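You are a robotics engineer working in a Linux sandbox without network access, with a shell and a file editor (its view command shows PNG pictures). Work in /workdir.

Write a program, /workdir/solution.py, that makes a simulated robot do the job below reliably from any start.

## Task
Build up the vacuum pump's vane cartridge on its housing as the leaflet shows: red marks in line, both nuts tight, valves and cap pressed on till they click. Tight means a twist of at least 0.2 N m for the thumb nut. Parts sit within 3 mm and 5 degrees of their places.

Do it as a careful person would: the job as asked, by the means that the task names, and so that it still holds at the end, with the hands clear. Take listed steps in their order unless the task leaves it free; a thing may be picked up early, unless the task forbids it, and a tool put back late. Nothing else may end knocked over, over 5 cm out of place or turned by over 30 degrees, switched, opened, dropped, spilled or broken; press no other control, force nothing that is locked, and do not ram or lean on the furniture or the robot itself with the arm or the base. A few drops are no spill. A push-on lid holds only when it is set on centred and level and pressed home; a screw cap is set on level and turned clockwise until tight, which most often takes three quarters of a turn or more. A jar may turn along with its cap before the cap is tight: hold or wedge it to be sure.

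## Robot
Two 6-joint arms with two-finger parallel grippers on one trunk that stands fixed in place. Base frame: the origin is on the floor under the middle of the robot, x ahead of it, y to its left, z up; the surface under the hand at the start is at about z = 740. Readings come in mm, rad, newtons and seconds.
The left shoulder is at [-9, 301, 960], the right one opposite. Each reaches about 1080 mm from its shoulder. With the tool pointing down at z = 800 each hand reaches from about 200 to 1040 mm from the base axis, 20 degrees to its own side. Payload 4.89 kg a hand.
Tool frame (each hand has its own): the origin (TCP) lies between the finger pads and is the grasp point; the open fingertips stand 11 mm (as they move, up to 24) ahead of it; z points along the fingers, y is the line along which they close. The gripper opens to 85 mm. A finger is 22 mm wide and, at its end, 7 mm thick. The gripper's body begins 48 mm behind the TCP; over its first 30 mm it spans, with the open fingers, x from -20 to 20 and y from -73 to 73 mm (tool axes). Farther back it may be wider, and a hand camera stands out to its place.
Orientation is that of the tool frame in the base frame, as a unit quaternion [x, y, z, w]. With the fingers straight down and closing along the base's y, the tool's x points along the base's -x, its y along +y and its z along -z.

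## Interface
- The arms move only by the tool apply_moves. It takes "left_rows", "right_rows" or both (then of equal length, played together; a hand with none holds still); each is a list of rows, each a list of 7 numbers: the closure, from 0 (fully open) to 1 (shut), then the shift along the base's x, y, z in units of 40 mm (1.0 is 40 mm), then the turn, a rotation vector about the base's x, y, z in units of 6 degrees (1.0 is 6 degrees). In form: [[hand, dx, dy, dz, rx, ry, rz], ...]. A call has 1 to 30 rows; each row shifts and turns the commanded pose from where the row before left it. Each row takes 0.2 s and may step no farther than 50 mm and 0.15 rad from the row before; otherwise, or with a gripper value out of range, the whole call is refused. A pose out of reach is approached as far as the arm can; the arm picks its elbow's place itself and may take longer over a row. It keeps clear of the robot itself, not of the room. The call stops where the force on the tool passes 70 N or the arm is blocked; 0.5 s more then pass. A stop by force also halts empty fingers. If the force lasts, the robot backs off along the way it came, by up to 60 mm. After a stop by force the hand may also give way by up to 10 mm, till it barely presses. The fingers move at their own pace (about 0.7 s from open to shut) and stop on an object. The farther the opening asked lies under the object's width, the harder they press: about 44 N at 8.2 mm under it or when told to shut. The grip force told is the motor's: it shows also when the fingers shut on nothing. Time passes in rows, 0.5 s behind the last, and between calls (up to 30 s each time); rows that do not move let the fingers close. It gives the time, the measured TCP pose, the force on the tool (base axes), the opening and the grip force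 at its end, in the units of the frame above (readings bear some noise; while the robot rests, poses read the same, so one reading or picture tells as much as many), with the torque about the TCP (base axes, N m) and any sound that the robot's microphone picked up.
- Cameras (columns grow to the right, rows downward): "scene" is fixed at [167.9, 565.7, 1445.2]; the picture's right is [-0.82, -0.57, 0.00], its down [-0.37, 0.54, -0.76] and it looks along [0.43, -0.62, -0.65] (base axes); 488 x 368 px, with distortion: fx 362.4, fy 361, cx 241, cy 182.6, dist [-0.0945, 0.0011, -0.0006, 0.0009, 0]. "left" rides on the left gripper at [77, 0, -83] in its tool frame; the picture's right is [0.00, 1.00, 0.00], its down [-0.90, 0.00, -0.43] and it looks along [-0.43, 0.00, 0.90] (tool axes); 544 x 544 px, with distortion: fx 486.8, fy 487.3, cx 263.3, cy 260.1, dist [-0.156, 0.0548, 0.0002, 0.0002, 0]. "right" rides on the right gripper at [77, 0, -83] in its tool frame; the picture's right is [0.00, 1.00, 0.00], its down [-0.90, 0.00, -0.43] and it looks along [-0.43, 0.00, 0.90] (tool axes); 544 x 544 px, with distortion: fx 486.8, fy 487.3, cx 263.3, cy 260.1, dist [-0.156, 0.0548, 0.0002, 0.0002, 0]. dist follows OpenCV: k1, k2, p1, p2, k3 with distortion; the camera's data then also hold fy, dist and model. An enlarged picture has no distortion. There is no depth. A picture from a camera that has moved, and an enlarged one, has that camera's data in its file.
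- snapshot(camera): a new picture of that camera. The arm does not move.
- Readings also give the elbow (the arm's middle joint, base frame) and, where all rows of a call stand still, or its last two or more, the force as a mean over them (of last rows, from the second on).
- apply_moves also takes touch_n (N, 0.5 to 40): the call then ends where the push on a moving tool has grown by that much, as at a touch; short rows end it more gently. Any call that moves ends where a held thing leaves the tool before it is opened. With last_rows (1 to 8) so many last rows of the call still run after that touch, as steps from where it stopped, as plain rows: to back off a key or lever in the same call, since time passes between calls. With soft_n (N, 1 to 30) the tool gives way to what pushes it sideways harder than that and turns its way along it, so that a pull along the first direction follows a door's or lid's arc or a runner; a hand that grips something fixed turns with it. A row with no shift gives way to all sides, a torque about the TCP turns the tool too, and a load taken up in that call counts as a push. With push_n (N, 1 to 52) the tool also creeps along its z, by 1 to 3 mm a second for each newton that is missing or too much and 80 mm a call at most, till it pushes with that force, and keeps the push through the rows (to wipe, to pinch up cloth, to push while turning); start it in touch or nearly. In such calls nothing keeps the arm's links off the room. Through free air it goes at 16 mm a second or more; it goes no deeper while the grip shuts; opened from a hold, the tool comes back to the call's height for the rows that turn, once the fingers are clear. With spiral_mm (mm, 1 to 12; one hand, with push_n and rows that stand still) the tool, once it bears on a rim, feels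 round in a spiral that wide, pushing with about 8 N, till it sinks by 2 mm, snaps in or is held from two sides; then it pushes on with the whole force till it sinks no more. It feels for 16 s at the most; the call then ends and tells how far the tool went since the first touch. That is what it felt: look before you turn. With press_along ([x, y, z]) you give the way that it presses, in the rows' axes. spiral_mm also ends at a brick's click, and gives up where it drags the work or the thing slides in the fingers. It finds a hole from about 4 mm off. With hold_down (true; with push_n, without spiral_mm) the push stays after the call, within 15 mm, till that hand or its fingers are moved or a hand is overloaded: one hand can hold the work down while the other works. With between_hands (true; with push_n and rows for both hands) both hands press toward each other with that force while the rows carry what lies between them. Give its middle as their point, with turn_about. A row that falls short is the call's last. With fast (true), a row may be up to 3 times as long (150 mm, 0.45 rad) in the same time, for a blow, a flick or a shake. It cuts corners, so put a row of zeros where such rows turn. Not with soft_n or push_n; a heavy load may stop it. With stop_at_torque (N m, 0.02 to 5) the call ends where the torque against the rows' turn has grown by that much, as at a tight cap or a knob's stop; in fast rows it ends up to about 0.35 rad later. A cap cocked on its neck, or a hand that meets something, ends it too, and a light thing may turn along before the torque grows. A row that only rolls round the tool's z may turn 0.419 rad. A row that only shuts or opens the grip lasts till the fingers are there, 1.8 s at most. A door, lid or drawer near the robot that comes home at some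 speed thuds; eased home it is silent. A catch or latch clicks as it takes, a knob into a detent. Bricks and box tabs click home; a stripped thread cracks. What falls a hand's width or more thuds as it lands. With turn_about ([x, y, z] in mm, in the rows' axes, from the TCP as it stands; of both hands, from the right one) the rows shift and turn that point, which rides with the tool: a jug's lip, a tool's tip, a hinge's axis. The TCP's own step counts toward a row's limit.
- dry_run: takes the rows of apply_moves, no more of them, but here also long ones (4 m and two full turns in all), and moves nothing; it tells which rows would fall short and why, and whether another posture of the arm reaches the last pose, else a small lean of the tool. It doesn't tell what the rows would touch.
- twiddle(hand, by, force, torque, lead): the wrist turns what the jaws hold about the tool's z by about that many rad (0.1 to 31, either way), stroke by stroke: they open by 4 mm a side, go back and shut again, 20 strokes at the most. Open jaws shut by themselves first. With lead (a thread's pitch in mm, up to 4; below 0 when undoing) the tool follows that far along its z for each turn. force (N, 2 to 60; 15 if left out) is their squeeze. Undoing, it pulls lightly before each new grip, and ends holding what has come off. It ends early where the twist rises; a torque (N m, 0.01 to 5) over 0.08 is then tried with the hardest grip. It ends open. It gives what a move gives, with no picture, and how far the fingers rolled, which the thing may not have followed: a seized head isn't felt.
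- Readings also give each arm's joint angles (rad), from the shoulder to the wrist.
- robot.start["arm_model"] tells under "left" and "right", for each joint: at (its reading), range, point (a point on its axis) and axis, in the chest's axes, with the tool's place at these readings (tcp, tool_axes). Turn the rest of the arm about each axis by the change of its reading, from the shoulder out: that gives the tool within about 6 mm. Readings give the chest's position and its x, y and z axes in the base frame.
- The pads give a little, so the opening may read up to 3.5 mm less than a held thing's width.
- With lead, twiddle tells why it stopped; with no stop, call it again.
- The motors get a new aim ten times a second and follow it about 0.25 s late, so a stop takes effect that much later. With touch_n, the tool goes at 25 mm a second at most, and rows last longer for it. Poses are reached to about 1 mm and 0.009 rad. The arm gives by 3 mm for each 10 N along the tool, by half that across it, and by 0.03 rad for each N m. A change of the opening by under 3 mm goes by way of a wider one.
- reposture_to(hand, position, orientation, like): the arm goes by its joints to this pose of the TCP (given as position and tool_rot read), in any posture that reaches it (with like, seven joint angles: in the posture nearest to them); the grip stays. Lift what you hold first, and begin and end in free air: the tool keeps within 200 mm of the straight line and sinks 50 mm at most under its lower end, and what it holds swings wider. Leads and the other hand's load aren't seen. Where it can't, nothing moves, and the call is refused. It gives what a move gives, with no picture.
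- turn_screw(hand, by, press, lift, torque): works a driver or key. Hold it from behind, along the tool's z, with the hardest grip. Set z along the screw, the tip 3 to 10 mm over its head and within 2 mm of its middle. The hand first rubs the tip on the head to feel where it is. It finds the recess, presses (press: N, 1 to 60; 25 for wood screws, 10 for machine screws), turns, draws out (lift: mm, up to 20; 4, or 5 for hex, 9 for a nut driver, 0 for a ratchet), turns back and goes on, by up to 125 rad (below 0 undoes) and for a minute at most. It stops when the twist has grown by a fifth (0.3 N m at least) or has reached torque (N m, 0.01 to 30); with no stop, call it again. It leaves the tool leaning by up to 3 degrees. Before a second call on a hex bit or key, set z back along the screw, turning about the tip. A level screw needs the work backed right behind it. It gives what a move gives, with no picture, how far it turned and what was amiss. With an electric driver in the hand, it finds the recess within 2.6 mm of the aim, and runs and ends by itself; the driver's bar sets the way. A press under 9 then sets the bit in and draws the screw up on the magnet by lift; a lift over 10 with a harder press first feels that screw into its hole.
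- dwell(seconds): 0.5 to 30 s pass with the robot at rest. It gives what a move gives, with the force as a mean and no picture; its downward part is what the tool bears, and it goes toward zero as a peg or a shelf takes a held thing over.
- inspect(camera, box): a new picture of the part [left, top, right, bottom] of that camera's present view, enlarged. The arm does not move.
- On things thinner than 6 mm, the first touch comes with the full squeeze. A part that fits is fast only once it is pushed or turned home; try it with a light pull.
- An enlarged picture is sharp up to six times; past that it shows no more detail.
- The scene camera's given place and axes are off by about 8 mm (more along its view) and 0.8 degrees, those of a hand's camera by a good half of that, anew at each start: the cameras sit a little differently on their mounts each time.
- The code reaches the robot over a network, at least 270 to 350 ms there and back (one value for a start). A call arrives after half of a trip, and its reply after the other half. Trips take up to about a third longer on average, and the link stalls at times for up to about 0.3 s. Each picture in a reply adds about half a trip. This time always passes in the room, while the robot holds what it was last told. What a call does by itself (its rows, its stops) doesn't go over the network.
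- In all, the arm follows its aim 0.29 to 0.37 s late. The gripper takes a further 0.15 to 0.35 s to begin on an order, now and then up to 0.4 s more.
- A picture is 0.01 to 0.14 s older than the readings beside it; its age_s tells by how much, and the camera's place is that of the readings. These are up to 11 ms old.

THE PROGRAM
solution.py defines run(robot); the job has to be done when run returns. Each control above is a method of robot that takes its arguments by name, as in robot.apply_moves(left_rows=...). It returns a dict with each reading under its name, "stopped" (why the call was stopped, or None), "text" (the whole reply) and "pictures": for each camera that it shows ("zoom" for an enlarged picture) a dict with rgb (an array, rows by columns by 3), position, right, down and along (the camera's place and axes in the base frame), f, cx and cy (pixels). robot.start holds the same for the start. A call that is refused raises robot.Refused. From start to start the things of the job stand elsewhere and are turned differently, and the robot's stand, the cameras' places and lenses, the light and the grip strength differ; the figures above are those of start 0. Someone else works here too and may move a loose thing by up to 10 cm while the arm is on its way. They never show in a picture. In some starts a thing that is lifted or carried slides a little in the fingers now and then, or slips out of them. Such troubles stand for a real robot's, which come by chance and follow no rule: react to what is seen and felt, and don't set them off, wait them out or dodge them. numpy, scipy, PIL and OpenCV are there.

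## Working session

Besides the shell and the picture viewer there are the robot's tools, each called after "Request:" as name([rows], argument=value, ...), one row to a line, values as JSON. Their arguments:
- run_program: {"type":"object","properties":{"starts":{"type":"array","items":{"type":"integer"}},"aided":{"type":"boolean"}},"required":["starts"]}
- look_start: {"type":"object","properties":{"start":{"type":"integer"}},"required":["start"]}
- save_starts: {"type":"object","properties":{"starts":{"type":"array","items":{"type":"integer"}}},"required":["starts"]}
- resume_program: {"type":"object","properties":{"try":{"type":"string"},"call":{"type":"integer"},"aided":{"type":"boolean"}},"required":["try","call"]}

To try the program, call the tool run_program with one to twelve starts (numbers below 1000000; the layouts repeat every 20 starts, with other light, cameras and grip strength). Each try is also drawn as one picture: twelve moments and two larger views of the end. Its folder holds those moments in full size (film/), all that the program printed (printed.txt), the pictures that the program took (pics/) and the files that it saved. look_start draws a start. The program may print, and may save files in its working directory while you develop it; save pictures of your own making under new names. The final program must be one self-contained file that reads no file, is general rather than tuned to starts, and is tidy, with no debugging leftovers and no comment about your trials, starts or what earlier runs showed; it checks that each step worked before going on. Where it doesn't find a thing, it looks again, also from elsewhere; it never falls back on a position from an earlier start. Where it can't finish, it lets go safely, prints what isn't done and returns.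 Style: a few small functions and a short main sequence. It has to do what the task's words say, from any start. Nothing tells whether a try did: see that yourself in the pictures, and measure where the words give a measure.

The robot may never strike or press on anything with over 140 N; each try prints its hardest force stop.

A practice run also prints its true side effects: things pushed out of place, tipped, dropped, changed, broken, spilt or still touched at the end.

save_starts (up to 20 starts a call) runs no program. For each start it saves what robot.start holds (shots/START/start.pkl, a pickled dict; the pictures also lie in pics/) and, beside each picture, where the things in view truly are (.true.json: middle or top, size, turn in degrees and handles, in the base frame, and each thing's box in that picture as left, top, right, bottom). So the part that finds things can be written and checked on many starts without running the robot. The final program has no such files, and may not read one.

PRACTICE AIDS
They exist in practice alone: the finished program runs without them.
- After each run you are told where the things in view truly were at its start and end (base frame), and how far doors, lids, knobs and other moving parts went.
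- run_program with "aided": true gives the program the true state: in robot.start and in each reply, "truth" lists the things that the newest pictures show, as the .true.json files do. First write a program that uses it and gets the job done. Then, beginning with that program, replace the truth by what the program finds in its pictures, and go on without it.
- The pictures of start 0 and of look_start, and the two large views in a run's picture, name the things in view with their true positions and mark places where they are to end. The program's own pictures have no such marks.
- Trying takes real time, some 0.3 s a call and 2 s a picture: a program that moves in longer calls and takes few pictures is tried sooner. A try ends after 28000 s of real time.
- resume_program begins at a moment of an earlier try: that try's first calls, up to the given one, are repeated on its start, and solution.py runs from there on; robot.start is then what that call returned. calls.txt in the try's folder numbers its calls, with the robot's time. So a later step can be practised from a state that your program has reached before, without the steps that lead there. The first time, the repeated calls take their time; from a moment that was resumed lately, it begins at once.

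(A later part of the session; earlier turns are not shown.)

```bash
cd /workdir; ls; wc -l src/*.py dev/*.py; cat build.sh; cat src/a_shapes.py
```

```text
build.sh
dev
pics
runs
shots
solution.py
src
start0
   305 src/a_shapes.py
   448 src/b_vision.py
   220 src/c_bench.py
   143 src/d_arm.py
   206 src/e_plan.py
   471 src/f_job.py
    34 dev/base.py
    56 dev/collect.py
    74 dev/debug.py
    16 dev/exp_head.py
    69 dev/geo.py
    69 dev/harness.py
    47 dev/lib.py
    14 dev/mont.py
    12 dev/prep.py
     2 dev/raw.py
  1201 dev/solution_run010.py
     6 dev/sub.py
    36 dev/t_clue.py
    21 dev/t_det.py
    14 dev/t_hand.py
    17 dev/t_house.py
    18 dev/t_joint.py
    21 dev/t_map.py
    47 dev/t_mock.py
    66 dev/t_mock_drop.py
    24 dev/t_plan.py
    28 dev/t_shape.py
     5 dev/t_show.py
  3690 total
#!/bin/sh
cd /workdir; cat src/*.py > solution.py
if [ "$1" = final ]; then sed -i -E '/^ *(say|checkpoint)\(/d' solution.py; else cat dev/debug.py >> solution.py; fi
[ "$1" = drop ] && cat dev/harness.py >> solution.py
python3 -c "exec(open('solution.py').read())"
"""Build up the vacuum pump's vane cartridge on its housing, in the order of the leaflet.

The hand cameras find the parts by colour and fit edge models to them.  Each part is picked
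where the gripper has room, measured again in the fingers, set on under a force guard and then
looked at in its place.  Lengths are in mm, angles in degrees, poses are 4 x 4 matrices.
A part's frame has its origin in the middle of its underside, x along its long side.
"""
import re
from contextlib import suppress
from dataclasses import dataclass, field, replace
from functools import cached_property, lru_cache, partial
from itertools import product

import cv2
import numpy as np
from scipy.spatial.transform import Rotation

UP = np.array([0.0, 0.0, 1.0])


class Trouble(Exception):
    """Something went wrong in a way that calls for a fresh look and another try."""


class Missing(Exception):
    """A part cannot be found anywhere."""


# ---------------------------------------------------------------- poses

def pose(x=0.0, y=0.0, z=0.0, yaw=0.0, pitch=0.0, roll=0.0):
    matrix = np.eye(4)
    matrix[:3, :3] = Rotation.from_euler("ZYX", [yaw, pitch, roll], degrees=True).as_matrix()
    matrix[:3, 3] = x, y, z
    return matrix


def inverse(matrix):
    return np.linalg.inv(matrix)


def apply(matrix, points):
    return np.asarray(points, float) @ matrix[:3, :3].T + matrix[:3, 3]


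def nudged(matrix, shift, turn=(0.0, 0.0, 0.0)):
    """The pose shifted, and turned about its own origin, in the axes it is given in."""
    result = matrix.copy()
    result[:3, :3] = Rotation.from_rotvec(turn, degrees=True).as_matrix() @ matrix[:3, :3]
    result[:3, 3] += shift
    return result


def turn_between(start, end):
    return Rotation.from_matrix(end[:3, :3] @ start[:3, :3].T).as_rotvec(degrees=True)


def heading(matrix):
    """The turn about the vertical, read from the y axis, which stays level in all poses used."""
    return np.degrees(np.arctan2(-matrix[0, 1], matrix[1, 1]))


def leaning(matrix):
    """The angle between a pose's z axis and the vertical."""
    return np.degrees(np.arccos(min(1.0, abs(matrix[2, 2]))))


def wrap(angle, period=360.0):
    return (angle + period / 2) % period - period / 2


def apart(first, second):
    return np.linalg.norm(first[:2, 3] - second[:2, 3])


# ---------------------------------------------------------------- shapes
# An edge sample is five vectors: its point, its tangent, the normals of the two faces that meet
# there, and a normal that makes it show as a crease (zero where it shows only as a silhouette).

@lru_cache(maxsize=500)
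def outline(a, b, r, count):
    """Points and outward normals round a rectangle of half sides a, b with corner radius r."""
    angles = np.radians(np.arange(0, 360, 2.0) + 1)
    normals = np.c_[np.cos(angles), np.sin(angles)]
    ring = np.sign(normals) * [a - r, b - r] + r * normals
    ring, normals = np.vstack([ring, ring[:1]]), np.vstack([normals, normals[:1]])
    run = np.r_[0, np.cumsum(np.linalg.norm(np.diff(ring, axis=0), axis=1))]
    stops = (np.arange(count) + 0.5) * run[-1] / count
    points, normals = (np.c_[np.interp(stops, run, v[:, 0]), np.interp(stops, run, v[:, 1]),
                             np.zeros(count)] for v in (ring, normals))
    return points, normals / np.linalg.norm(normals, axis=1, keepdims=True)


def samples(*vectors):
    return np.stack(np.broadcast_arrays(*vectors), axis=1).astype(float)


def rim(a, b, r, z, count, face=UP):
    points, normals = outline(a, b, r, count)
    return samples(points + z * UP, np.cross(UP, normals), face, normals, face)


def mark(x, y, z, r, count=12, a=None, b=None, face=UP):
    """The edge of a round or oblong hole, seen only from the side that it opens to."""
    points, normals = outline(a or r, b or r, r, count)
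    return samples(points + [x, y, z], np.cross(UP, normals), face, face, face)


def line(start, end, count, face=UP):
    start, end = np.array(start, float), np.array(end, float)
    points = start + np.outer((np.arange(count) + 0.5) / count, end - start)
    return samples(points, (end - start) / np.linalg.norm(end - start), face, face, face)


def sides(a, b, r, heights):
    """Upright lines that show where they form the silhouette."""
    facets = 4 if r < 1 else 36
    angles = np.arange(facets) * 2 * np.pi / facets
    left = np.c_[np.cos(angles), np.sin(angles), 0 * angles]
    right = np.roll(left, -1, axis=0)
    middle = (left + right) / np.linalg.norm(left + right, axis=1, keepdims=True)
    points = np.sign(middle) * [a - r, b - r, 0] + r * middle
    return np.vstack([samples(points + z * UP, UP, left, right, 0 * UP) for z in heights])


def prism(a, b, r, foot, top, count):
    return np.vstack([rim(a, b, r, top, count), rim(a, b, r, foot, count // 2, -UP),
                      sides(a, b, r, np.linspace(foot, top, 5)[1:-1])])


def bevel(a, b, z, face):
    """A bevelled end, which shows where it forms the silhouette."""
    points, normals = outline(a, b, 0.5, 20)
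    tangents, slope = np.cross(UP, normals), 0.83 * normals + 0.55 * face
    return np.vstack([samples(points - normals + z * UP, tangents, face, slope, 0 * UP),
                      samples(points + z * UP - 1.5 * face, tangents, slope, normals, 0 * UP)])


def moved(edges, matrix):
    result = edges @ matrix[:3, :3].T
    result[:, 0] += matrix[:3, 3]
    return result


STUDS = [(-37.0, 0.0), (37.0, 0.0)]
DOWEL_HOLES = [(-26.0, -20.5), (26.0, -20.5)]
NIPPLES = [(-17.0, 19.0), (17.0, 19.0)]
STUD_TOP, SHAFT_TOP, HOUSING_HEIGHT, FLANGE_HEIGHT = 87.2, 57.0, 40.0, 12.0
SLOTS, SLEEVES = [(x, -18.0) for x in (-54, -18, 18, 54)], [(-36.0, 18.0), (36.0, 18.0)]
RACK_HEIGHT, SLOT_DEPTH, SLEEVE_TOP, SLEEVE_DEPTH = 16.0, 4.0, 38.0, 25.6


def plate_edges(top, *more):
    holes = [mark(x, y, top, 3.05) for x, y in DOWEL_HOLES] + [mark(x, y, top, 3.3) for x, y in STUDS]
    return np.vstack([rim(47.9, 28.9, 11, top, 72), rim(47.9, 28.9, 11, 0, 24, -UP), *holes, *more])


@dataclass(eq=False)
class Kind:
    """A part's shape as it rests, upright or fallen."""
    name: str
    colour: str
    size: tuple             # half length, half width, corner radius, height
    period: float           # the turn after which it looks the same; 0 for round parts
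    edges: np.ndarray
    bite: float = 6.0       # how far the fingertips reach down its sides
    neck: float = 0.0       # the height below which it is too narrow to grip
    shell: np.ndarray = None  # edges that hold from all sides, if the others hold only from above
    righted: "Kind" = None  # what a fallen kind becomes by a quarter turn that lifts its x axis
    turn: np.ndarray = field(default_factory=pose)  # the upright part's pose in this frame

    @property
    def height(self):
        return self.size[3]

    @property
    def upright(self):
        return self.righted.upright if self.righted else self

    @property
    def all_round(self):
        return self.edges if self.shell is None else self.shell

    def above(self, z):
        """The same kind with only those edges that lie over a height."""
        return replace(self, edges=self.edges[self.edges[:, 0, 2] > z])


def round_kind(name, colour, r, height, foot, top, marks, rings, **rest):
    """A round part, with marks on its top and rings of these radii on its underside."""
    edges = np.vstack([prism(r, r, r, foot, top, 40), *marks])
    shell = np.vstack([rim(r, r, r, top, 32), rim(r, r, r, foot, 32, -UP), sides(r, r, r, np.linspace(foot, top, 7)[1:-1]),
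                       *marks, *[mark(0, 0, 0, ring, 20, face=-UP) for ring in rings]])
    return Kind(name, colour, (r, r, r, height), 0, edges, shell=shell, **rest)


def rotor_kind(name, height):
    r = 17.7
    body = prism(r, r, r, 0, height, 56)
    slots = [line((7.5 * sx, 2.5 * sy, height), (17 * sx, 2.5 * sy, height), 7) for sx in (-1, 1) for sy in (-1, 1)]
    edges = np.vstack([body[abs(body[:, 0, 1]) > 3], mark(0, 0, height, 0.2, 20, 5.55, 4.0), *slots])
    return Kind(name, "steel", (r, r, r, height), 180, edges, 12, shell=body)


def vane_kind(name, colour, height, bite):
    a, b = 6.25, 1.95
    shell = np.vstack([bevel(a, b, 0, -UP), bevel(a, b, height, UP), sides(a, b, 0.5, np.arange(2.3, height - 2, 1.57))])
    return Kind(name, colour, (a, b, 0.5, height), 180, prism(a, b, 0.5, 0.6, height - 1.2, 32), bite, shell=shell)


def lying(kind, period, yaw=0):
    """A kind on its side; with a yaw of 90, on its broad side."""
    deep, wide = kind.size[1::-1] if yaw else kind.size[:2]
    turn = pose(-kind.height / 2, 0, deep, pitch=90) @ pose(yaw=yaw)
    return Kind(kind.name, kind.colour, (kind.height / 2, wide, 0.5, 2 * deep), period, moved(kind.all_round, turn),
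                deep + 5, righted=kind, turn=turn)


def upside_down(side):
    kind = side.righted
    turn = pose(z=kind.height, pitch=180)
    return Kind(kind.name, kind.colour, kind.size, 0, moved(kind.all_round, turn), kind.height - 3, righted=side, turn=turn)


PLATE = (48.0, 29.0, 11.0)
SEAL = round_kind("shaft seal", "red", 11, 8, 0.25, 7.85, [mark(0, 0, 7.4, 6.6, 24)], [6.6], bite=4.5)
TALL_ROTOR, SHORT_ROTOR = rotor_kind("tall rotor", 23.8), rotor_kind("short rotor", 15.8)
TALL_STATOR, SHORT_STATOR = (Kind(name, "steel", (*PLATE, h), 360, plate_edges(h, mark(0, 3.3, h, 22.1, 32)), bite)
                             for name, h, bite in (("tall stator", 24.0, 16), ("short stator", 16.0, 13)))
TALL_VANE, SHORT_VANE = vane_kind("tall vane", "brown", 23.6, 12), vane_kind("short vane", "black", 15.6, 8.5)
MIDDLE_PLATE = Kind("middle plate", "steel", (*PLATE, 10.0), 360,
                    plate_edges(10, mark(0, 0, 10, 6.8, 16), mark(0, 22, 10, 2.75)), 8)
COVER = Kind("end cover", "steel", (*PLATE, 12.0), 360,
             plate_edges(12, mark(0, 0, 17, 8.6, 12), mark(0, 0, 17, 6.8, 12),
                         *[mark(x, y, 18.3, 3) for x, y in NIPPLES]), 10)
DOWEL = Kind("dowel pin", "steel", (2.5, 2.5, 2.5, 84.0), 0,
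             np.vstack([sides(2.5, 2.5, 2.5, np.linspace(4, 80, 20)), rim(1.6, 1.6, 1.6, 84, 16),
                        rim(1.6, 1.6, 1.6, 0, 16, -UP)]), 9)
COLLAR = round_kind("spacer collar", "black", 8, 10, 0.6, 9.5, [mark(0, 0, 10.1, 3.95, 16)], [3.95], bite=8)
NUT = round_kind("thumb nut", "brass", 12.45, 15, 5, 14.5, [mark(0, 0, 15.2, 3.95, 16)], [3.95, 6.7], bite=9, neck=5)
CAP = round_kind("bearing cap", "blue", 12.15, 12, 0.2, 11.2, [], [10.45], bite=8)
VALVE = round_kind("exhaust valve", "green", 7, 12, 0.35, 11.3, [], [4.3], bite=6)

FALLEN = {kind: [lying(kind, 180, 90), lying(kind, 180)] for kind in (TALL_VANE, SHORT_VANE)}
FALLEN |= {kind: [lying(kind, 180)] for kind in (SEAL, TALL_ROTOR, SHORT_ROTOR, DOWEL, COLLAR)}
FALLEN |= {kind: [side := lying(kind, 360), upside_down(side)] for kind in (NUT, CAP, VALVE)}

HOUSING = Kind("housing", "steel", (*PLATE, 0.0), 360,
               np.vstack([rim(48, 29, 11, 0, 96), mark(0, 0, 0, 11.65, 32),
                          *[mark(x, y, 0, 3.1, 16) for x, y in DOWEL_HOLES],
                          *[mark(x, y, STUD_TOP, 2.0) for x, y in STUDS],
                          *[moved(sides(2.85, 2.85, 2.85, np.linspace(5, 80, 12)), pose(x, y)) for x, y in STUDS]]))
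RACK = Kind("rack", "steel", (75.0, 34.0, 0.5, RACK_HEIGHT), 360,
            np.vstack([rim(75, 34, 0.5, RACK_HEIGHT, 96), *[mark(x, y, SLEEVE_TOP, 6) for x, y in SLEEVES],
                       *[mark(x, y, RACK_HEIGHT, 0.2, 12, 7, 2.5) for x, y in SLOTS]]))


@dataclass(eq=False)
class Part:
    kind: Kind
    pose: np.ndarray
    score: float = 1.0
    sunk: float = 0.0  # how deep it stands in a hole or slot

    @property
    def size(self):
        return self.kind.size


@dataclass(eq=False)
class Solid:
    """Something to keep clear of: a rounded box that reaches down from its top without end."""
    pose: np.ndarray
    size: tuple


def post(frame, x, y, radius, height):
    return Solid(frame @ pose(x, y), (radius, radius, radius, height))


def top_of(solid):
    return solid.pose[2, 3] + solid.size[3]


def distance_outside(size, points):
    """Signed distance in plan from a rounded rectangle."""
    a, b, r = size[:3]
    dx, dy = abs(points[..., 0]) - a + r, abs(points[..., 1]) - b + r
    return np.hypot(np.maximum(dx, 0), np.maximum(dy, 0)) + np.minimum(np.maximum(dx, dy), 0) - r


def distance_from(solid, points):
    local = apply(inverse(solid.pose), points)
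    return np.maximum(distance_outside(solid.size, local), local[..., 2] - solid.size[3])


def surround(solid, margin, z, count=32):
    a, b, r, _ = solid.size
    return apply(solid.pose, outline(a + margin, b + margin, max(r + margin, 0.1), count)[0] + z * UP)


def overlap(first, second):
    """Whether either one's middle lies in the other."""
    return any(distance_outside(one.size, apply(inverse(one.pose), other.pose[:3, 3])) < 1.5
               for one, other in ((first, second), (second, first)))
```

```bash
cd /workdir; cat src/b_vision.py
```

```text
# ---------------------------------------------------------------- pictures

def lookup(image, pixels):
    """An image's values at rows of pixels."""
    if image.dtype == bool:
        return cv2.remap(image.view(np.uint8), np.float32(pixels), None, cv2.INTER_NEAREST)
    return cv2.remap(image, np.float32(pixels), None, cv2.INTER_LINEAR)


@lru_cache(maxsize=5)
def smoothed(view):
    return cv2.GaussianBlur(np.sqrt(view.rgb.astype(np.float32) + 2), (0, 0), 0.8)


@lru_cache(maxsize=3)
def edge_field(view):
    """The edges' direction as a doubled angle, of length near 1 on an edge."""
    dx, dy = (cv2.Sobel(smoothed(view), cv2.CV_32F, i, 1 - i, scale=1 / 8) for i in (1, 0))
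    xx, yy, xy = (cv2.transform(first * second, np.ones((1, 3))) for first, second in ((dx, dx), (dy, dy), (dx, dy)))
    return np.dstack([xx - yy, 2 * xy]) / (xx + yy + 0.08)[..., None]


class View:
    """One picture of a hand camera, without distortion, placed by that camera's calibration."""

    def __init__(self, picture, camera):
        self.camera, self.rgb = camera, picture["rgb"]
        self.given_f, self.centre = picture["f"], np.array([picture["cx"], picture["cy"]])
        if "dist" in picture:
            lens = np.array([[picture["f"], 0, picture["cx"]], [0, picture["fy"], picture["cy"]], [0, 0, 1]])
            pinhole = lens.copy()
            pinhole[1, 1] = picture["f"]
            self.rgb = cv2.undistort(self.rgb, lens, np.array(picture["dist"], float), None, pinhole)
        self.given = np.eye(4)
        self.given[:3, :3] = Rotation.from_matrix(
            np.array([picture["right"], picture["down"], picture["along"]]).T).as_matrix()
        self.given[:3, 3] = picture["position"]

    @property
    def pose(self):
        return nudged(self.given, -self.camera.offset) @ self.camera.error

    @property
    def tool(self):
        return nudged(self.given, -self.camera.offset) @ inverse(MOUNT)

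    @property
    def f(self):
        return self.given_f * self.camera.scale

    def project(self, points):
        local = apply(inverse(self.pose), points)
        return local[..., :2] / local[..., 2:] * self.f + self.centre

    def on_plane(self, pixels, z):
        place = self.pose
        rays = np.c_[(pixels - self.centre) / self.f, np.ones(len(pixels))] @ place[:3, :3].T
        return place[:3, 3] + rays * (z - place[2, 3]) / rays[:, 2:]

    def pixels_per_mm(self, point):
        return self.f / apply(inverse(self.pose), point)[2]

    def share(self, mask, points):
        """The share of these points that falls on the mask."""
        return lookup(mask, self.project(points)[None]).mean()

    @cached_property
    def clear(self):
        """The pixels that neither the border nor the open fingers cover."""
        mask = np.zeros(self.rgb.shape[:2], np.uint8)
        mask[3:-3, 3:-3] = 1
        for side in (-1, 1):
            finger = [(x, side * y, z) for x in (-15, 15) for y in (38, 65) for z in (-35, 15)]
            corners = self.project(apply(self.tool, finger)).astype(np.int32)
            cv2.fillConvexPoly(mask, cv2.convexHull(corners), 0)
        return mask > 0

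    def lightness(self, pixels):
        return np.log(lookup(smoothed(self), pixels) ** 2 + 4).mean(-1)

    @cached_property
    def colours(self):
        """Masks of the parts' colours, judged against the bench's wood round about."""
        r, g, b = cv2.split(np.log(cv2.GaussianBlur(self.rgb.astype(np.float32), (0, 0), 0.7) + 6))
        tones = np.dstack([r - b, g - (r + b) / 2, (r + g + b) / 3])  # warmth, greenness, lightness
        if self.camera.wood is None:
            seen = tones[self.clear]
            self.camera.wood = np.median(seen[seen[:, 0] > np.percentile(seen[:, 0], 40)], axis=0)
        alike = (abs(tones[..., :2] - self.camera.wood[:2]) < [0.15, 0.05]).all(axis=2) & self.clear
        wood = mean = np.median(tones[alike], axis=0) if alike.sum() > 2000 else self.camera.wood
        for limit, spread in ((0.22, 8), (0.15, 3)):
            weight = (abs(tones - wood) < [limit, 0.07, 3 * limit]).all(axis=2, keepdims=True) * np.float32(1)
            sums = cv2.resize(np.dstack([tones * weight, weight]), (68, 68), interpolation=cv2.INTER_AREA)
            sums = cv2.GaussianBlur(sums, (0, 0), spread) + np.float32(1e-3 * np.r_[mean, 1])
            wood = cv2.resize(sums[..., :3] / sums[..., 3:], tones.shape[1::-1])
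        warm, green, light = cv2.split(tones - wood)
        masks = {"green": (green > 0.15) & (warm < -0.05) & (light < 0.25),
                 "brass": (green > 0.07) & ((warm > 0.15) | ((light > 0.25) & (warm > -0.2))),
                 "red": (green < -0.14) & (warm > -0.1), "brown": (green < -0.04) & (warm > 0.1),
                 "blue": (warm < -0.7) & (green < 0.1) & (light > -1.3),
                 "steel": (warm < -0.2) & (warm > -0.75) & (abs(green) < 0.16) & (light > -1.1),
                 "black": (light < -0.5) & (abs(green) < 0.14) & (warm < 0.2) & (warm > -0.75),
                 "wood": (abs(warm) < 0.18) & (abs(green) < 0.07) & (light > -0.55)}
        masks = {name: mask & self.clear for name, mask in masks.items()}
        wide = cv2.morphologyEx(masks["wood"].astype(np.uint8), cv2.MORPH_OPEN, np.ones((5, 5)))
        _, labels, stats, _ = cv2.connectedComponentsWithStats(wide)
        masks["wood"] = (wide > 0) & (stats[labels, cv2.CC_STAT_AREA] > 3000)
        return masks


MOUNT = pose(77, 0, -83, pitch=-25.5) @ pose(yaw=90)


class Camera:
    """What is learnt about a hand camera: its true mount and focal length, and the wood's colour."""

    def __init__(self):
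        self.error, self.scale, self.wood = np.eye(4), 1.0, None
        self.offset, self.offsets = np.zeros(3), []

    def view(self, picture, tool_position):
        view = View(picture, self)
        self.offsets.append((view.given @ inverse(MOUNT))[:3, 3] - tool_position)
        self.offset = np.median(self.offsets, axis=0)
        return view


# ---------------------------------------------------------------- fitting edge models

def showing(edges, eye):
    """Which samples show from the eye, or from each of several eyes."""
    first, second, crease = (eye @ edges[:, k].T > (edges[:, 0] * edges[:, k]).sum(1) for k in (2, 3, 4))
    return (first ^ second) | crease


def measure(view, edges, reach):
    """Look across each showing sample for the picture's edge.

    Gives the points, how their pixels move across the edge as they move, the edges' distances
    in pixels and their weights."""
    place = view.pose
    edges = edges[showing(edges, place[:3, 3])]
    pixels = view.project(edges[:, 0])
    along = view.project(edges[:, 0] + 0.1 * edges[:, 1]) - pixels
    along /= np.linalg.norm(along, axis=1, keepdims=True)
    across = along[:, ::-1] * [-1, 1]
    steps = np.arange(-np.ceil(reach) - 1, np.ceil(reach) + 1.1, 0.5)
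    profile = sum(lookup(smoothed(view), (pixels + k * along)[:, None] + across[:, None] * steps[:, None])
                  for k in (-1.2, 0, 1.2)) / 3
    slope, steps = np.linalg.norm(profile[:, 2:] - profile[:, :-2], axis=2), steps[1:-1]
    peaks = (slope[:, 1:-1] >= slope[:, :-2]) & (slope[:, 1:-1] >= slope[:, 2:])
    best = (peaks * np.sqrt(slope[:, 1:-1]) * np.exp(-(steps[1:-1] / reach) ** 2)).argmax(1)
    rows = np.arange(len(best))
    before, peak, after = (slope[rows, best + k] for k in range(3))
    gaps = steps[best + 1] + np.clip(0.25 * (before - after) / np.minimum(before - 2 * peak + after, -1e-6), -1, 1)
    inside = ((pixels > reach + 2) & (pixels < len(view.rgb) - reach - 3)).all(1)
    weights = np.clip((peak - 0.1) / 0.3, 0, 1) * peaks[rows, best] * inside
    depth = (edges[:, 0] - place[:3, 3]) @ place[:3, 2]
    gradient = np.c_[across * view.f, -(across * (pixels - view.centre)).sum(1)] @ place[:3, :3].T
    return edges[:, 0], gradient / depth[:, None], gaps, weights


def solve(jacobian, gaps, weights, sigmas, done, spread):
    """A robust least-squares step; sigmas say how far each value may go from its first guess."""
    free = np.flatnonzero(sigmas)
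    jacobian, stiffness, step = jacobian[:, free], np.asarray(sigmas, float)[free] ** -2, np.zeros(len(sigmas))
    for k in (3, 2, 1.5, 1, 1, 1):
        weighted = jacobian.T * (weights / (1 + ((gaps - jacobian @ step[free]) / (k * spread)) ** 2) ** 2)
        step[free] = np.linalg.solve(weighted @ jacobian + np.diag(stiffness), weighted @ gaps - stiffness * done[free])
    return step


def motion_jacobian(points, gradient, frame):
    """How the samples' pixels move with a shift along, and a turn about, the frame's axes."""
    return np.c_[gradient @ frame[:3, :3], np.radians(np.cross(points - frame[:3, 3], gradient)) @ frame[:3, :3]]


def fit(views, kind, guess, sigmas, reach, axes=np.eye(4), pivot=(0, 0, 0)):
    """Fit a part's pose to pictures; its score is the share of the model that lies on edges."""
    found, done, frame = guess, np.zeros(6), axes.copy()
    scale = views[0].pixels_per_mm(guess[:3, 3])
    near = max(1.0, 0.25 * scale)
    for pixels in np.geomspace(max(reach * scale, 2 * near), 2 * near, 5):
        frame[:3, 3] = apply(found, pivot)
        points, gradient, gaps, weights = map(
            np.concatenate, zip(*[measure(view, moved(kind.edges, found), pixels) for view in views]))
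        step = solve(motion_jacobian(points, gradient, frame), gaps, weights, sigmas, done, 0.4 * pixels)
        done += step
        found = nudged(frame, frame[:3, :3] @ step[:3], frame[:3, :3] @ step[3:]) @ inverse(frame) @ found
    hits = [weights * np.exp(-(gaps / near) ** 2)
            for _, _, gaps, weights in (measure(view, moved(kind.edges, found), 2 * near) for view in views)]
    return Part(kind, found, np.concatenate(hits).mean())


def matches(view, field, edges, spots, turns):
    """How well a model's edges run along the picture's when it stands at each of some spots.

    It is turned the same way at all of them, or in its own way at each."""
    place = view.pose
    shown = showing(edges, ((place[:3, 3] - spots)[:, None] @ turns)[:, 0])
    edges, shown = edges[shown.any(0)], shown[:, shown.any(0)]
    points, tangents = (np.float32(place[:3, :3].T @ turns) @ np.float32(edges[:, k].T) for k in (0, 1))
    x, y, z = (points + np.float32(apply(inverse(place), spots))[..., None]).swapaxes(0, 1)
    x, y = x / z, y / z
    dx, dy = tangents[:, 0] - x * tangents[:, 2], tangents[:, 1] - y * tangents[:, 2]
    seen = lookup(field, np.dstack([v * float(view.f) + float(centre) for v, centre in zip((x, y), view.centre)]))
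    match = (seen[..., 0] * (dy * dy - dx * dx) - seen[..., 1] * 2 * dx * dy) / (dx * dx + dy * dy + 1e-9)
    return (match * shown).sum(1) / shown.sum(1)


def blurred_edges(view, point, blur):
    """A picture's edge field, blurred by so many mm at a point."""
    return cv2.GaussianBlur(edge_field(view), (0, 0), max(0.6, blur * view.pixels_per_mm(point)))


def scan(view, edges, spots, yaws, step):
    """Try a model at all spots and yaws; gives each spot's best score and yaw."""
    field = blurred_edges(view, spots.mean(0), 0.4 * step)
    scores = [np.concatenate([matches(view, field, edges, some, pose(yaw=yaw)[None, :3, :3])
                              for some in np.array_split(spots, len(spots) // 1000 + 1)]) for yaw in yaws]
    return np.max(scores, axis=0), np.asarray(yaws)[np.argmax(scores, axis=0)]


def guesses(view, kind, mask, z, limit):
    """The likeliest poses of a kind that stands at height z with its top on the mask."""
    a, b, r, height = kind.size
    step = np.clip(b / 7, 0.8, 3.5)
    scale = view.pixels_per_mm(view.on_plane(view.centre[None], z)[0])
    window, stride = int(max(3, 2 * b * scale)), max(1, int(step * scale))
    rows, columns = np.nonzero(cv2.blur(np.float32(mask), (window, window))[::stride, ::stride] > 0.27)
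    if not 0 < len(rows) < 30000:
        return []
    spots = view.on_plane(np.c_[columns, rows] * stride, z + height) - height * UP
    edges, yaws = kind.edges, np.arange(0, 180, 12.0 if a < 20 else 4.0)
    if r == b:
        edges, yaws = prism(a, b, r, 0, height, 28), [0.0]
    elif b > 20:
        edges, yaws = rim(a, b, r, height, 36), np.arange(0, 180, 6.0)
    scores, yaws = scan(view, edges, spots, yaws, step)
    found = []
    while len(found) < limit and scores.max() > 0.22:
        best = scores.argmax()
        found.append(pose(*spots[best], yaw=yaws[best]))
        scores[np.linalg.norm(spots - spots[best], axis=1) < max(b, 4)] = 0
    return found


def settle_guess(view, kind, guess):
    """Fit a kind that stands flat near a rough pose, trying each way round that it may stand."""
    starts = [guess]
    if kind.period == 360:
        starts.append(guess @ pose(yaw=180))
    elif kind.period and kind.size[2] == kind.size[1]:
        centre = fit([view], kind, guess, (3, 3, 0, 0, 0, 0), 2).pose[:3, 3]
        starts = [pose(*centre, yaw=scan(view, kind.edges, centre[None], np.arange(0, 180, 4.0), 1)[1][0])]
    sigmas = (3, 3, 0, 0, 0, 10 if kind.period else 0)
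    reach = np.clip(kind.size[1] / 8, 1.2, 3)
    return max((fit([view], kind, start, sigmas, reach) for start in starts), key=lambda part: part.score)


def identify(view, family, guess):
    """Which of a family of look-alikes fits best where the first one was guessed."""
    top = view.project(apply(guess, family[0].height * UP))[None]
    starts = [view.on_plane(top, guess[2, 3] + kind.height)[0] - kind.height * UP for kind in family]
    return max((settle_guess(view, kind, pose(*start, yaw=heading(guess))) for kind, start in zip(family, starts)),
               key=lambda part: part.score)


def fringe(view, part, margin):
    """Pixels at a margin in mm round a part's silhouette, one for each direction."""
    pixels = view.project(np.vstack([surround(part, 0, z, 64) for z in (0, part.size[3])]))
    directions = outline(1, 1, 1, 24)[1][:, :2]
    reach = pixels @ directions.T
    scale = view.pixels_per_mm(part.pose[:3, 3])
    weights = np.exp((reach - reach.max(0)) / (0.3 * scale))
    return ((weights / weights.sum(0)).T @ pixels + directions * margin * scale)[None]


def looks_right(view, part):
    """Whether a part is in full view, of its own colour and stands out from what is round it."""
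    kind, colour = part.kind, view.colours[part.kind.colour]
    face = surround(part, -min(2.0, kind.size[1] * 0.6), kind.height - 0.5)
    if view.share(view.clear, surround(part, 0, kind.height)) < 0.85 or view.share(colour, face) < 0.5:
        return False
    if kind.colour == "steel":
        return True
    inside, outside = fringe(view, part, -1.2), fringe(view, part, 2.5)
    if lookup(colour, inside).mean() < (0.75 if kind.period else 0.5):
        return False
    if kind.colour == "black":
        contrast = view.lightness(outside) - view.lightness(inside)
        return np.percentile(contrast, 15 if kind.period else 45) > 0.15
    return lookup(colour, outside).mean() < 0.4


def silhouettes(view, solids, floor, grow):
    mask = np.zeros(view.rgb.shape[:2], np.uint8)
    for solid in solids:
        count = int(24 + solid.size[0])
        points = np.vstack([surround(solid, grow, z, count) for z in (0, solid.size[3] + grow)])
        points[:, 2] = np.maximum(points[:, 2], floor)
        points = points[apply(inverse(view.pose), points)[:, 2] > 20]
        if len(points):
            cv2.fillConvexPoly(mask, cv2.convexHull(np.int32(view.project(points).round())), 1)
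    return mask > 0


def detect(view, family, z, free, limit=5):
    """All parts of a family of look-alikes that stand at height z on the free pixels."""
    mask = view.colours[family[0].colour] & free
    found = [identify(view, family, guess) for guess in guesses(view, family[0], mask, z, limit)]
    return strongest([part for part in found if part.score > 0.42 and looks_right(view, part)
                      and view.share(free, np.vstack([surround(part, -1, z) for z in (1, part.size[3])])) > 0.6])


def strongest(parts):
    kept = []
    for part in sorted(parts, key=lambda part: -part.score):
        if not any(overlap(part, other) for other in kept):
            kept.append(part)
    return kept


def refind(view, kind, guess, radius, turn=0.0):
    """Find a part again that stands within some way of a guess."""
    step = np.clip(kind.size[1] / 12, 0.7, 1.5)
    span = np.arange(-radius, radius + step, step)
    spots = guess[:3, 3] + np.array([(x, y, 0) for x in span for y in span])
    scores, yaws = scan(view, kind.edges, spots, heading(guess) + np.arange(-turn, turn + 1, 2.0), step)
    start = pose(*spots[scores.argmax()], yaw=yaws[scores.argmax()])
    return fit([view], kind, start, (3, 3, 0, 0, 0, 5 if kind.period else 0), 1.5 * step)


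def find_over(view, kind, seat, height):
    """Find a part by its top, at its seat or up to some height over it."""
    top = kind.above(kind.height - (9 if kind is DOWEL else 3))
    spots = seat[:3, 3] + np.outer(np.arange(-1, height, 0.5), UP)
    scores, _ = scan(view, top.edges, spots, [heading(seat)], 1)
    starts = [seat, pose(*spots[scores.argmax()], heading(seat))]
    found = [fit([view], top, start, (0.6, 0.6, 2, 0, 0, 2 if kind.period else 0), 1.3) for start in starts]
    return found[1] if found[1].score > found[0].score + 0.1 else found[0]


def shows_colour(view, part):
    """Whether a part's place on the stack has the part's colour."""
    kind = part.kind
    if kind.name != SHORT_VANE.name:
        face = surround(part, -min(2.0, kind.size[1] * 0.6), kind.height - 0.3)
        return kind.colour == "steel" or view.share(view.colours[kind.colour], face) > 0.25
    # A black vane shows in its dark slot only by the still darker lines along its sides.
    across = np.array([[(x, y, kind.height) for y in np.linspace(-6, 6, 49)] for x in np.linspace(-2, 2, 9)])
    light = view.lightness(view.project(apply(part.pose, across)))
    say("slot", np.median(light.min(1)) - (np.median(light[:, [0, -1]]) + view.camera.wood[2]) / 2)
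    return np.median(light.min(1)) < (np.median(light[:, [0, -1]]) + view.camera.wood[2]) / 2 - 1.65


def resting(kind, tries, ground):
    """Poses of a kind that is let down on the ground at rows of x, y, yaw, pitch and roll.

    Gives their origins, their turns and points just inside the part."""
    turns = Rotation.from_euler("ZYX", tries[:, 2:], degrees=True).as_matrix()
    whole = Part(kind.upright, kind.turn)
    heights = np.linspace(1, whole.size[3] - 1, int(whole.size[3] / 8) + 2).clip(whole.kind.neck)
    skin, inside = (np.vstack([surround(whole, margin, z, 8) for z in heights]) @ turns.swapaxes(1, 2) for margin in (0, -1.3))
    origins = tries[:, :3] * [1, 1, 0] - turns[..., 2] * kind.height / 2
    skin += origins[:, None]
    origins[:, 2] += (ground(skin) - skin[..., 2]).max(1)
    return origins, turns, inside + origins[:, None]


def evolve(views, evidence, kind, spot, radius, ground):
    """The likeliest pose near a spot of a kind that may lean, by a search that narrows round by round."""
    chance, length = np.random.default_rng(0), max(kind.size[0], 12)
    tilts = np.array([1, kind.upright.size[2] < kind.upright.size[1]])
    tries = np.c_[spot[:2] + chance.uniform(-radius, radius, (6000, 2)), chance.uniform(0, 360, 6000),
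                  chance.normal(0, 16, (6000, 2)) * tilts * (chance.random((6000, 1)) < 0.6)]
    for spread in np.geomspace(3, 0.3, 12):
        origins, turns, inside = resting(kind, tries, ground)
        scores = np.mean([lookup(signs, view.project(inside)).mean(1) for view, signs in zip(views, evidence)], axis=0)
        best = np.argsort(-scores)[:500]
        scores = 0.15 * spread * scores[best] - 0.001 * np.hypot(*tries[best, 3:].T) + np.mean(
            [matches(view, blurred_edges(view, spot, 0.4 * spread), kind.all_round, origins[best], turns[best])
             for view in views], axis=0)
        best = best[np.argsort(-scores)[:50]]
        steps = chance.normal(0, spread, (550, 5)) * np.r_[0.6, 0.6, 50 / length, tilts * 70 / length]
        way = np.radians(np.tile(tries[best, 2], 11))
        steps[:, :2] += np.c_[np.cos(way), np.sin(way)] * chance.normal(0, spread * (length - 12) / 10, (550, 1))
        leader, tries = best[0], np.vstack([tries[best], np.tile(tries[best], (11, 1)) + steps])
        tries[:, 3:] = tries[:, 3:].clip(-48, 48)
    return pose(*origins[leader], *tries[0, 2:])


def find_fallen(views, evidence, kind, spot, radius, ground):
    """A part near a spot in whichever of its postures accounts for the most edges."""
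    found = []
    for posture in (kind, *FALLEN.get(kind, [])):
        shape, guess = replace(posture, edges=posture.all_round), evolve(views, evidence, posture, spot, radius, ground)
        sigmas = (1, 1, 0.5 * len(views) - 0.5, 3, 3, 3)
        seen = fit(views, shape, guess, sigmas, 1, guess, posture.height / 2 * UP)
        count = sum(showing(shape.edges, apply(inverse(seen.pose), view.pose[:3, 3])).sum() for view in views)
        found.append(((seen.score - 0.3) * count, Part(posture, seen.pose, seen.score)))
    say("postures", [(round(gain), round(float(p.score), 2), round(leaning(p.pose))) for gain, p in found])
    return max(found, key=lambda entry: entry[0])[1]


def housings(view, bench):
    """What may be the housing: a steel plate of its pattern on a dark flange."""
    found = []
    dark = view.colours["black"] | view.colours["blue"]
    wide = cv2.morphologyEx(np.uint8(dark), cv2.MORPH_OPEN, np.ones((5, 5)))
    near = cv2.distanceTransform(1 - wide, cv2.DIST_L2, 3) < 40
    for guess in guesses(view, HOUSING, view.colours["steel"] & near, bench + HOUSING_HEIGHT, 4):
        part = max((fit([view], HOUSING, guess @ pose(yaw=yaw), (4, 4, 8, 0, 0, 10), 4) for yaw in (0, 180)),
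                   key=lambda part: part.score)
        part.score *= view.share(dark, surround(part, 10, FLANGE_HEIGHT - HOUSING_HEIGHT)) ** 0.5
        found.append(part)
    return found


def calibrate(views, housing):
    """Fit one camera's mount and focal length, and the housing's pose, to views of the housing."""
    camera, done = views[0].camera, np.zeros(11)
    sigmas = np.array([15, 15, 25, 1.5, 1.5, 1.5, 0.6, 30, 30, 30, 10])

    def sighted(view, depth):
        camera.error, camera.scale = pose(z=depth), 1.0
        return fit([view], HOUSING, refind(view, HOUSING, housing, 24, 2).pose, (5, 5, 8, 1, 1, 2), 3)

    depth = max((0, -12, 12, -24, 24), key=lambda depth: sighted(views[1], depth).score)
    seen = [sighted(view, depth).pose for view in views]
    for reach in (12, 8, 5, 4, 3, 3):
        blocks = []
        for view, own in zip(views, seen):
            points, gradient, gaps, weights = measure(view, moved(HOUSING.edges, own), reach)
            gaps += (gradient * (points - apply(housing @ inverse(own), points))).sum(1)
            depth = apply(inverse(view.pose), points)[:, 2]
            zoom = -0.01 * depth * (gradient @ view.pose[:3, 2])
            body = motion_jacobian(points, gradient, pose(*housing[:3, 3]))[:, [0, 1, 2, 5]]
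            blocks.append((np.c_[-motion_jacobian(points, gradient, view.pose), zoom, body], gaps, weights))
        jacobian, gaps, weights = map(np.concatenate, zip(*blocks))
        step = solve(jacobian, gaps, weights * 0.2, sigmas, done, 0.35 * reach)
        done += step
        camera.error = camera.error @ nudged(np.eye(4), step[:3], step[3:6])
        camera.scale *= 1 + step[6] / 100
        housing = nudged(housing, step[7:10], step[10] * UP)
        seen = [housing] * len(views)
    return fit(views, HOUSING, housing, np.zeros(6), 0)
```

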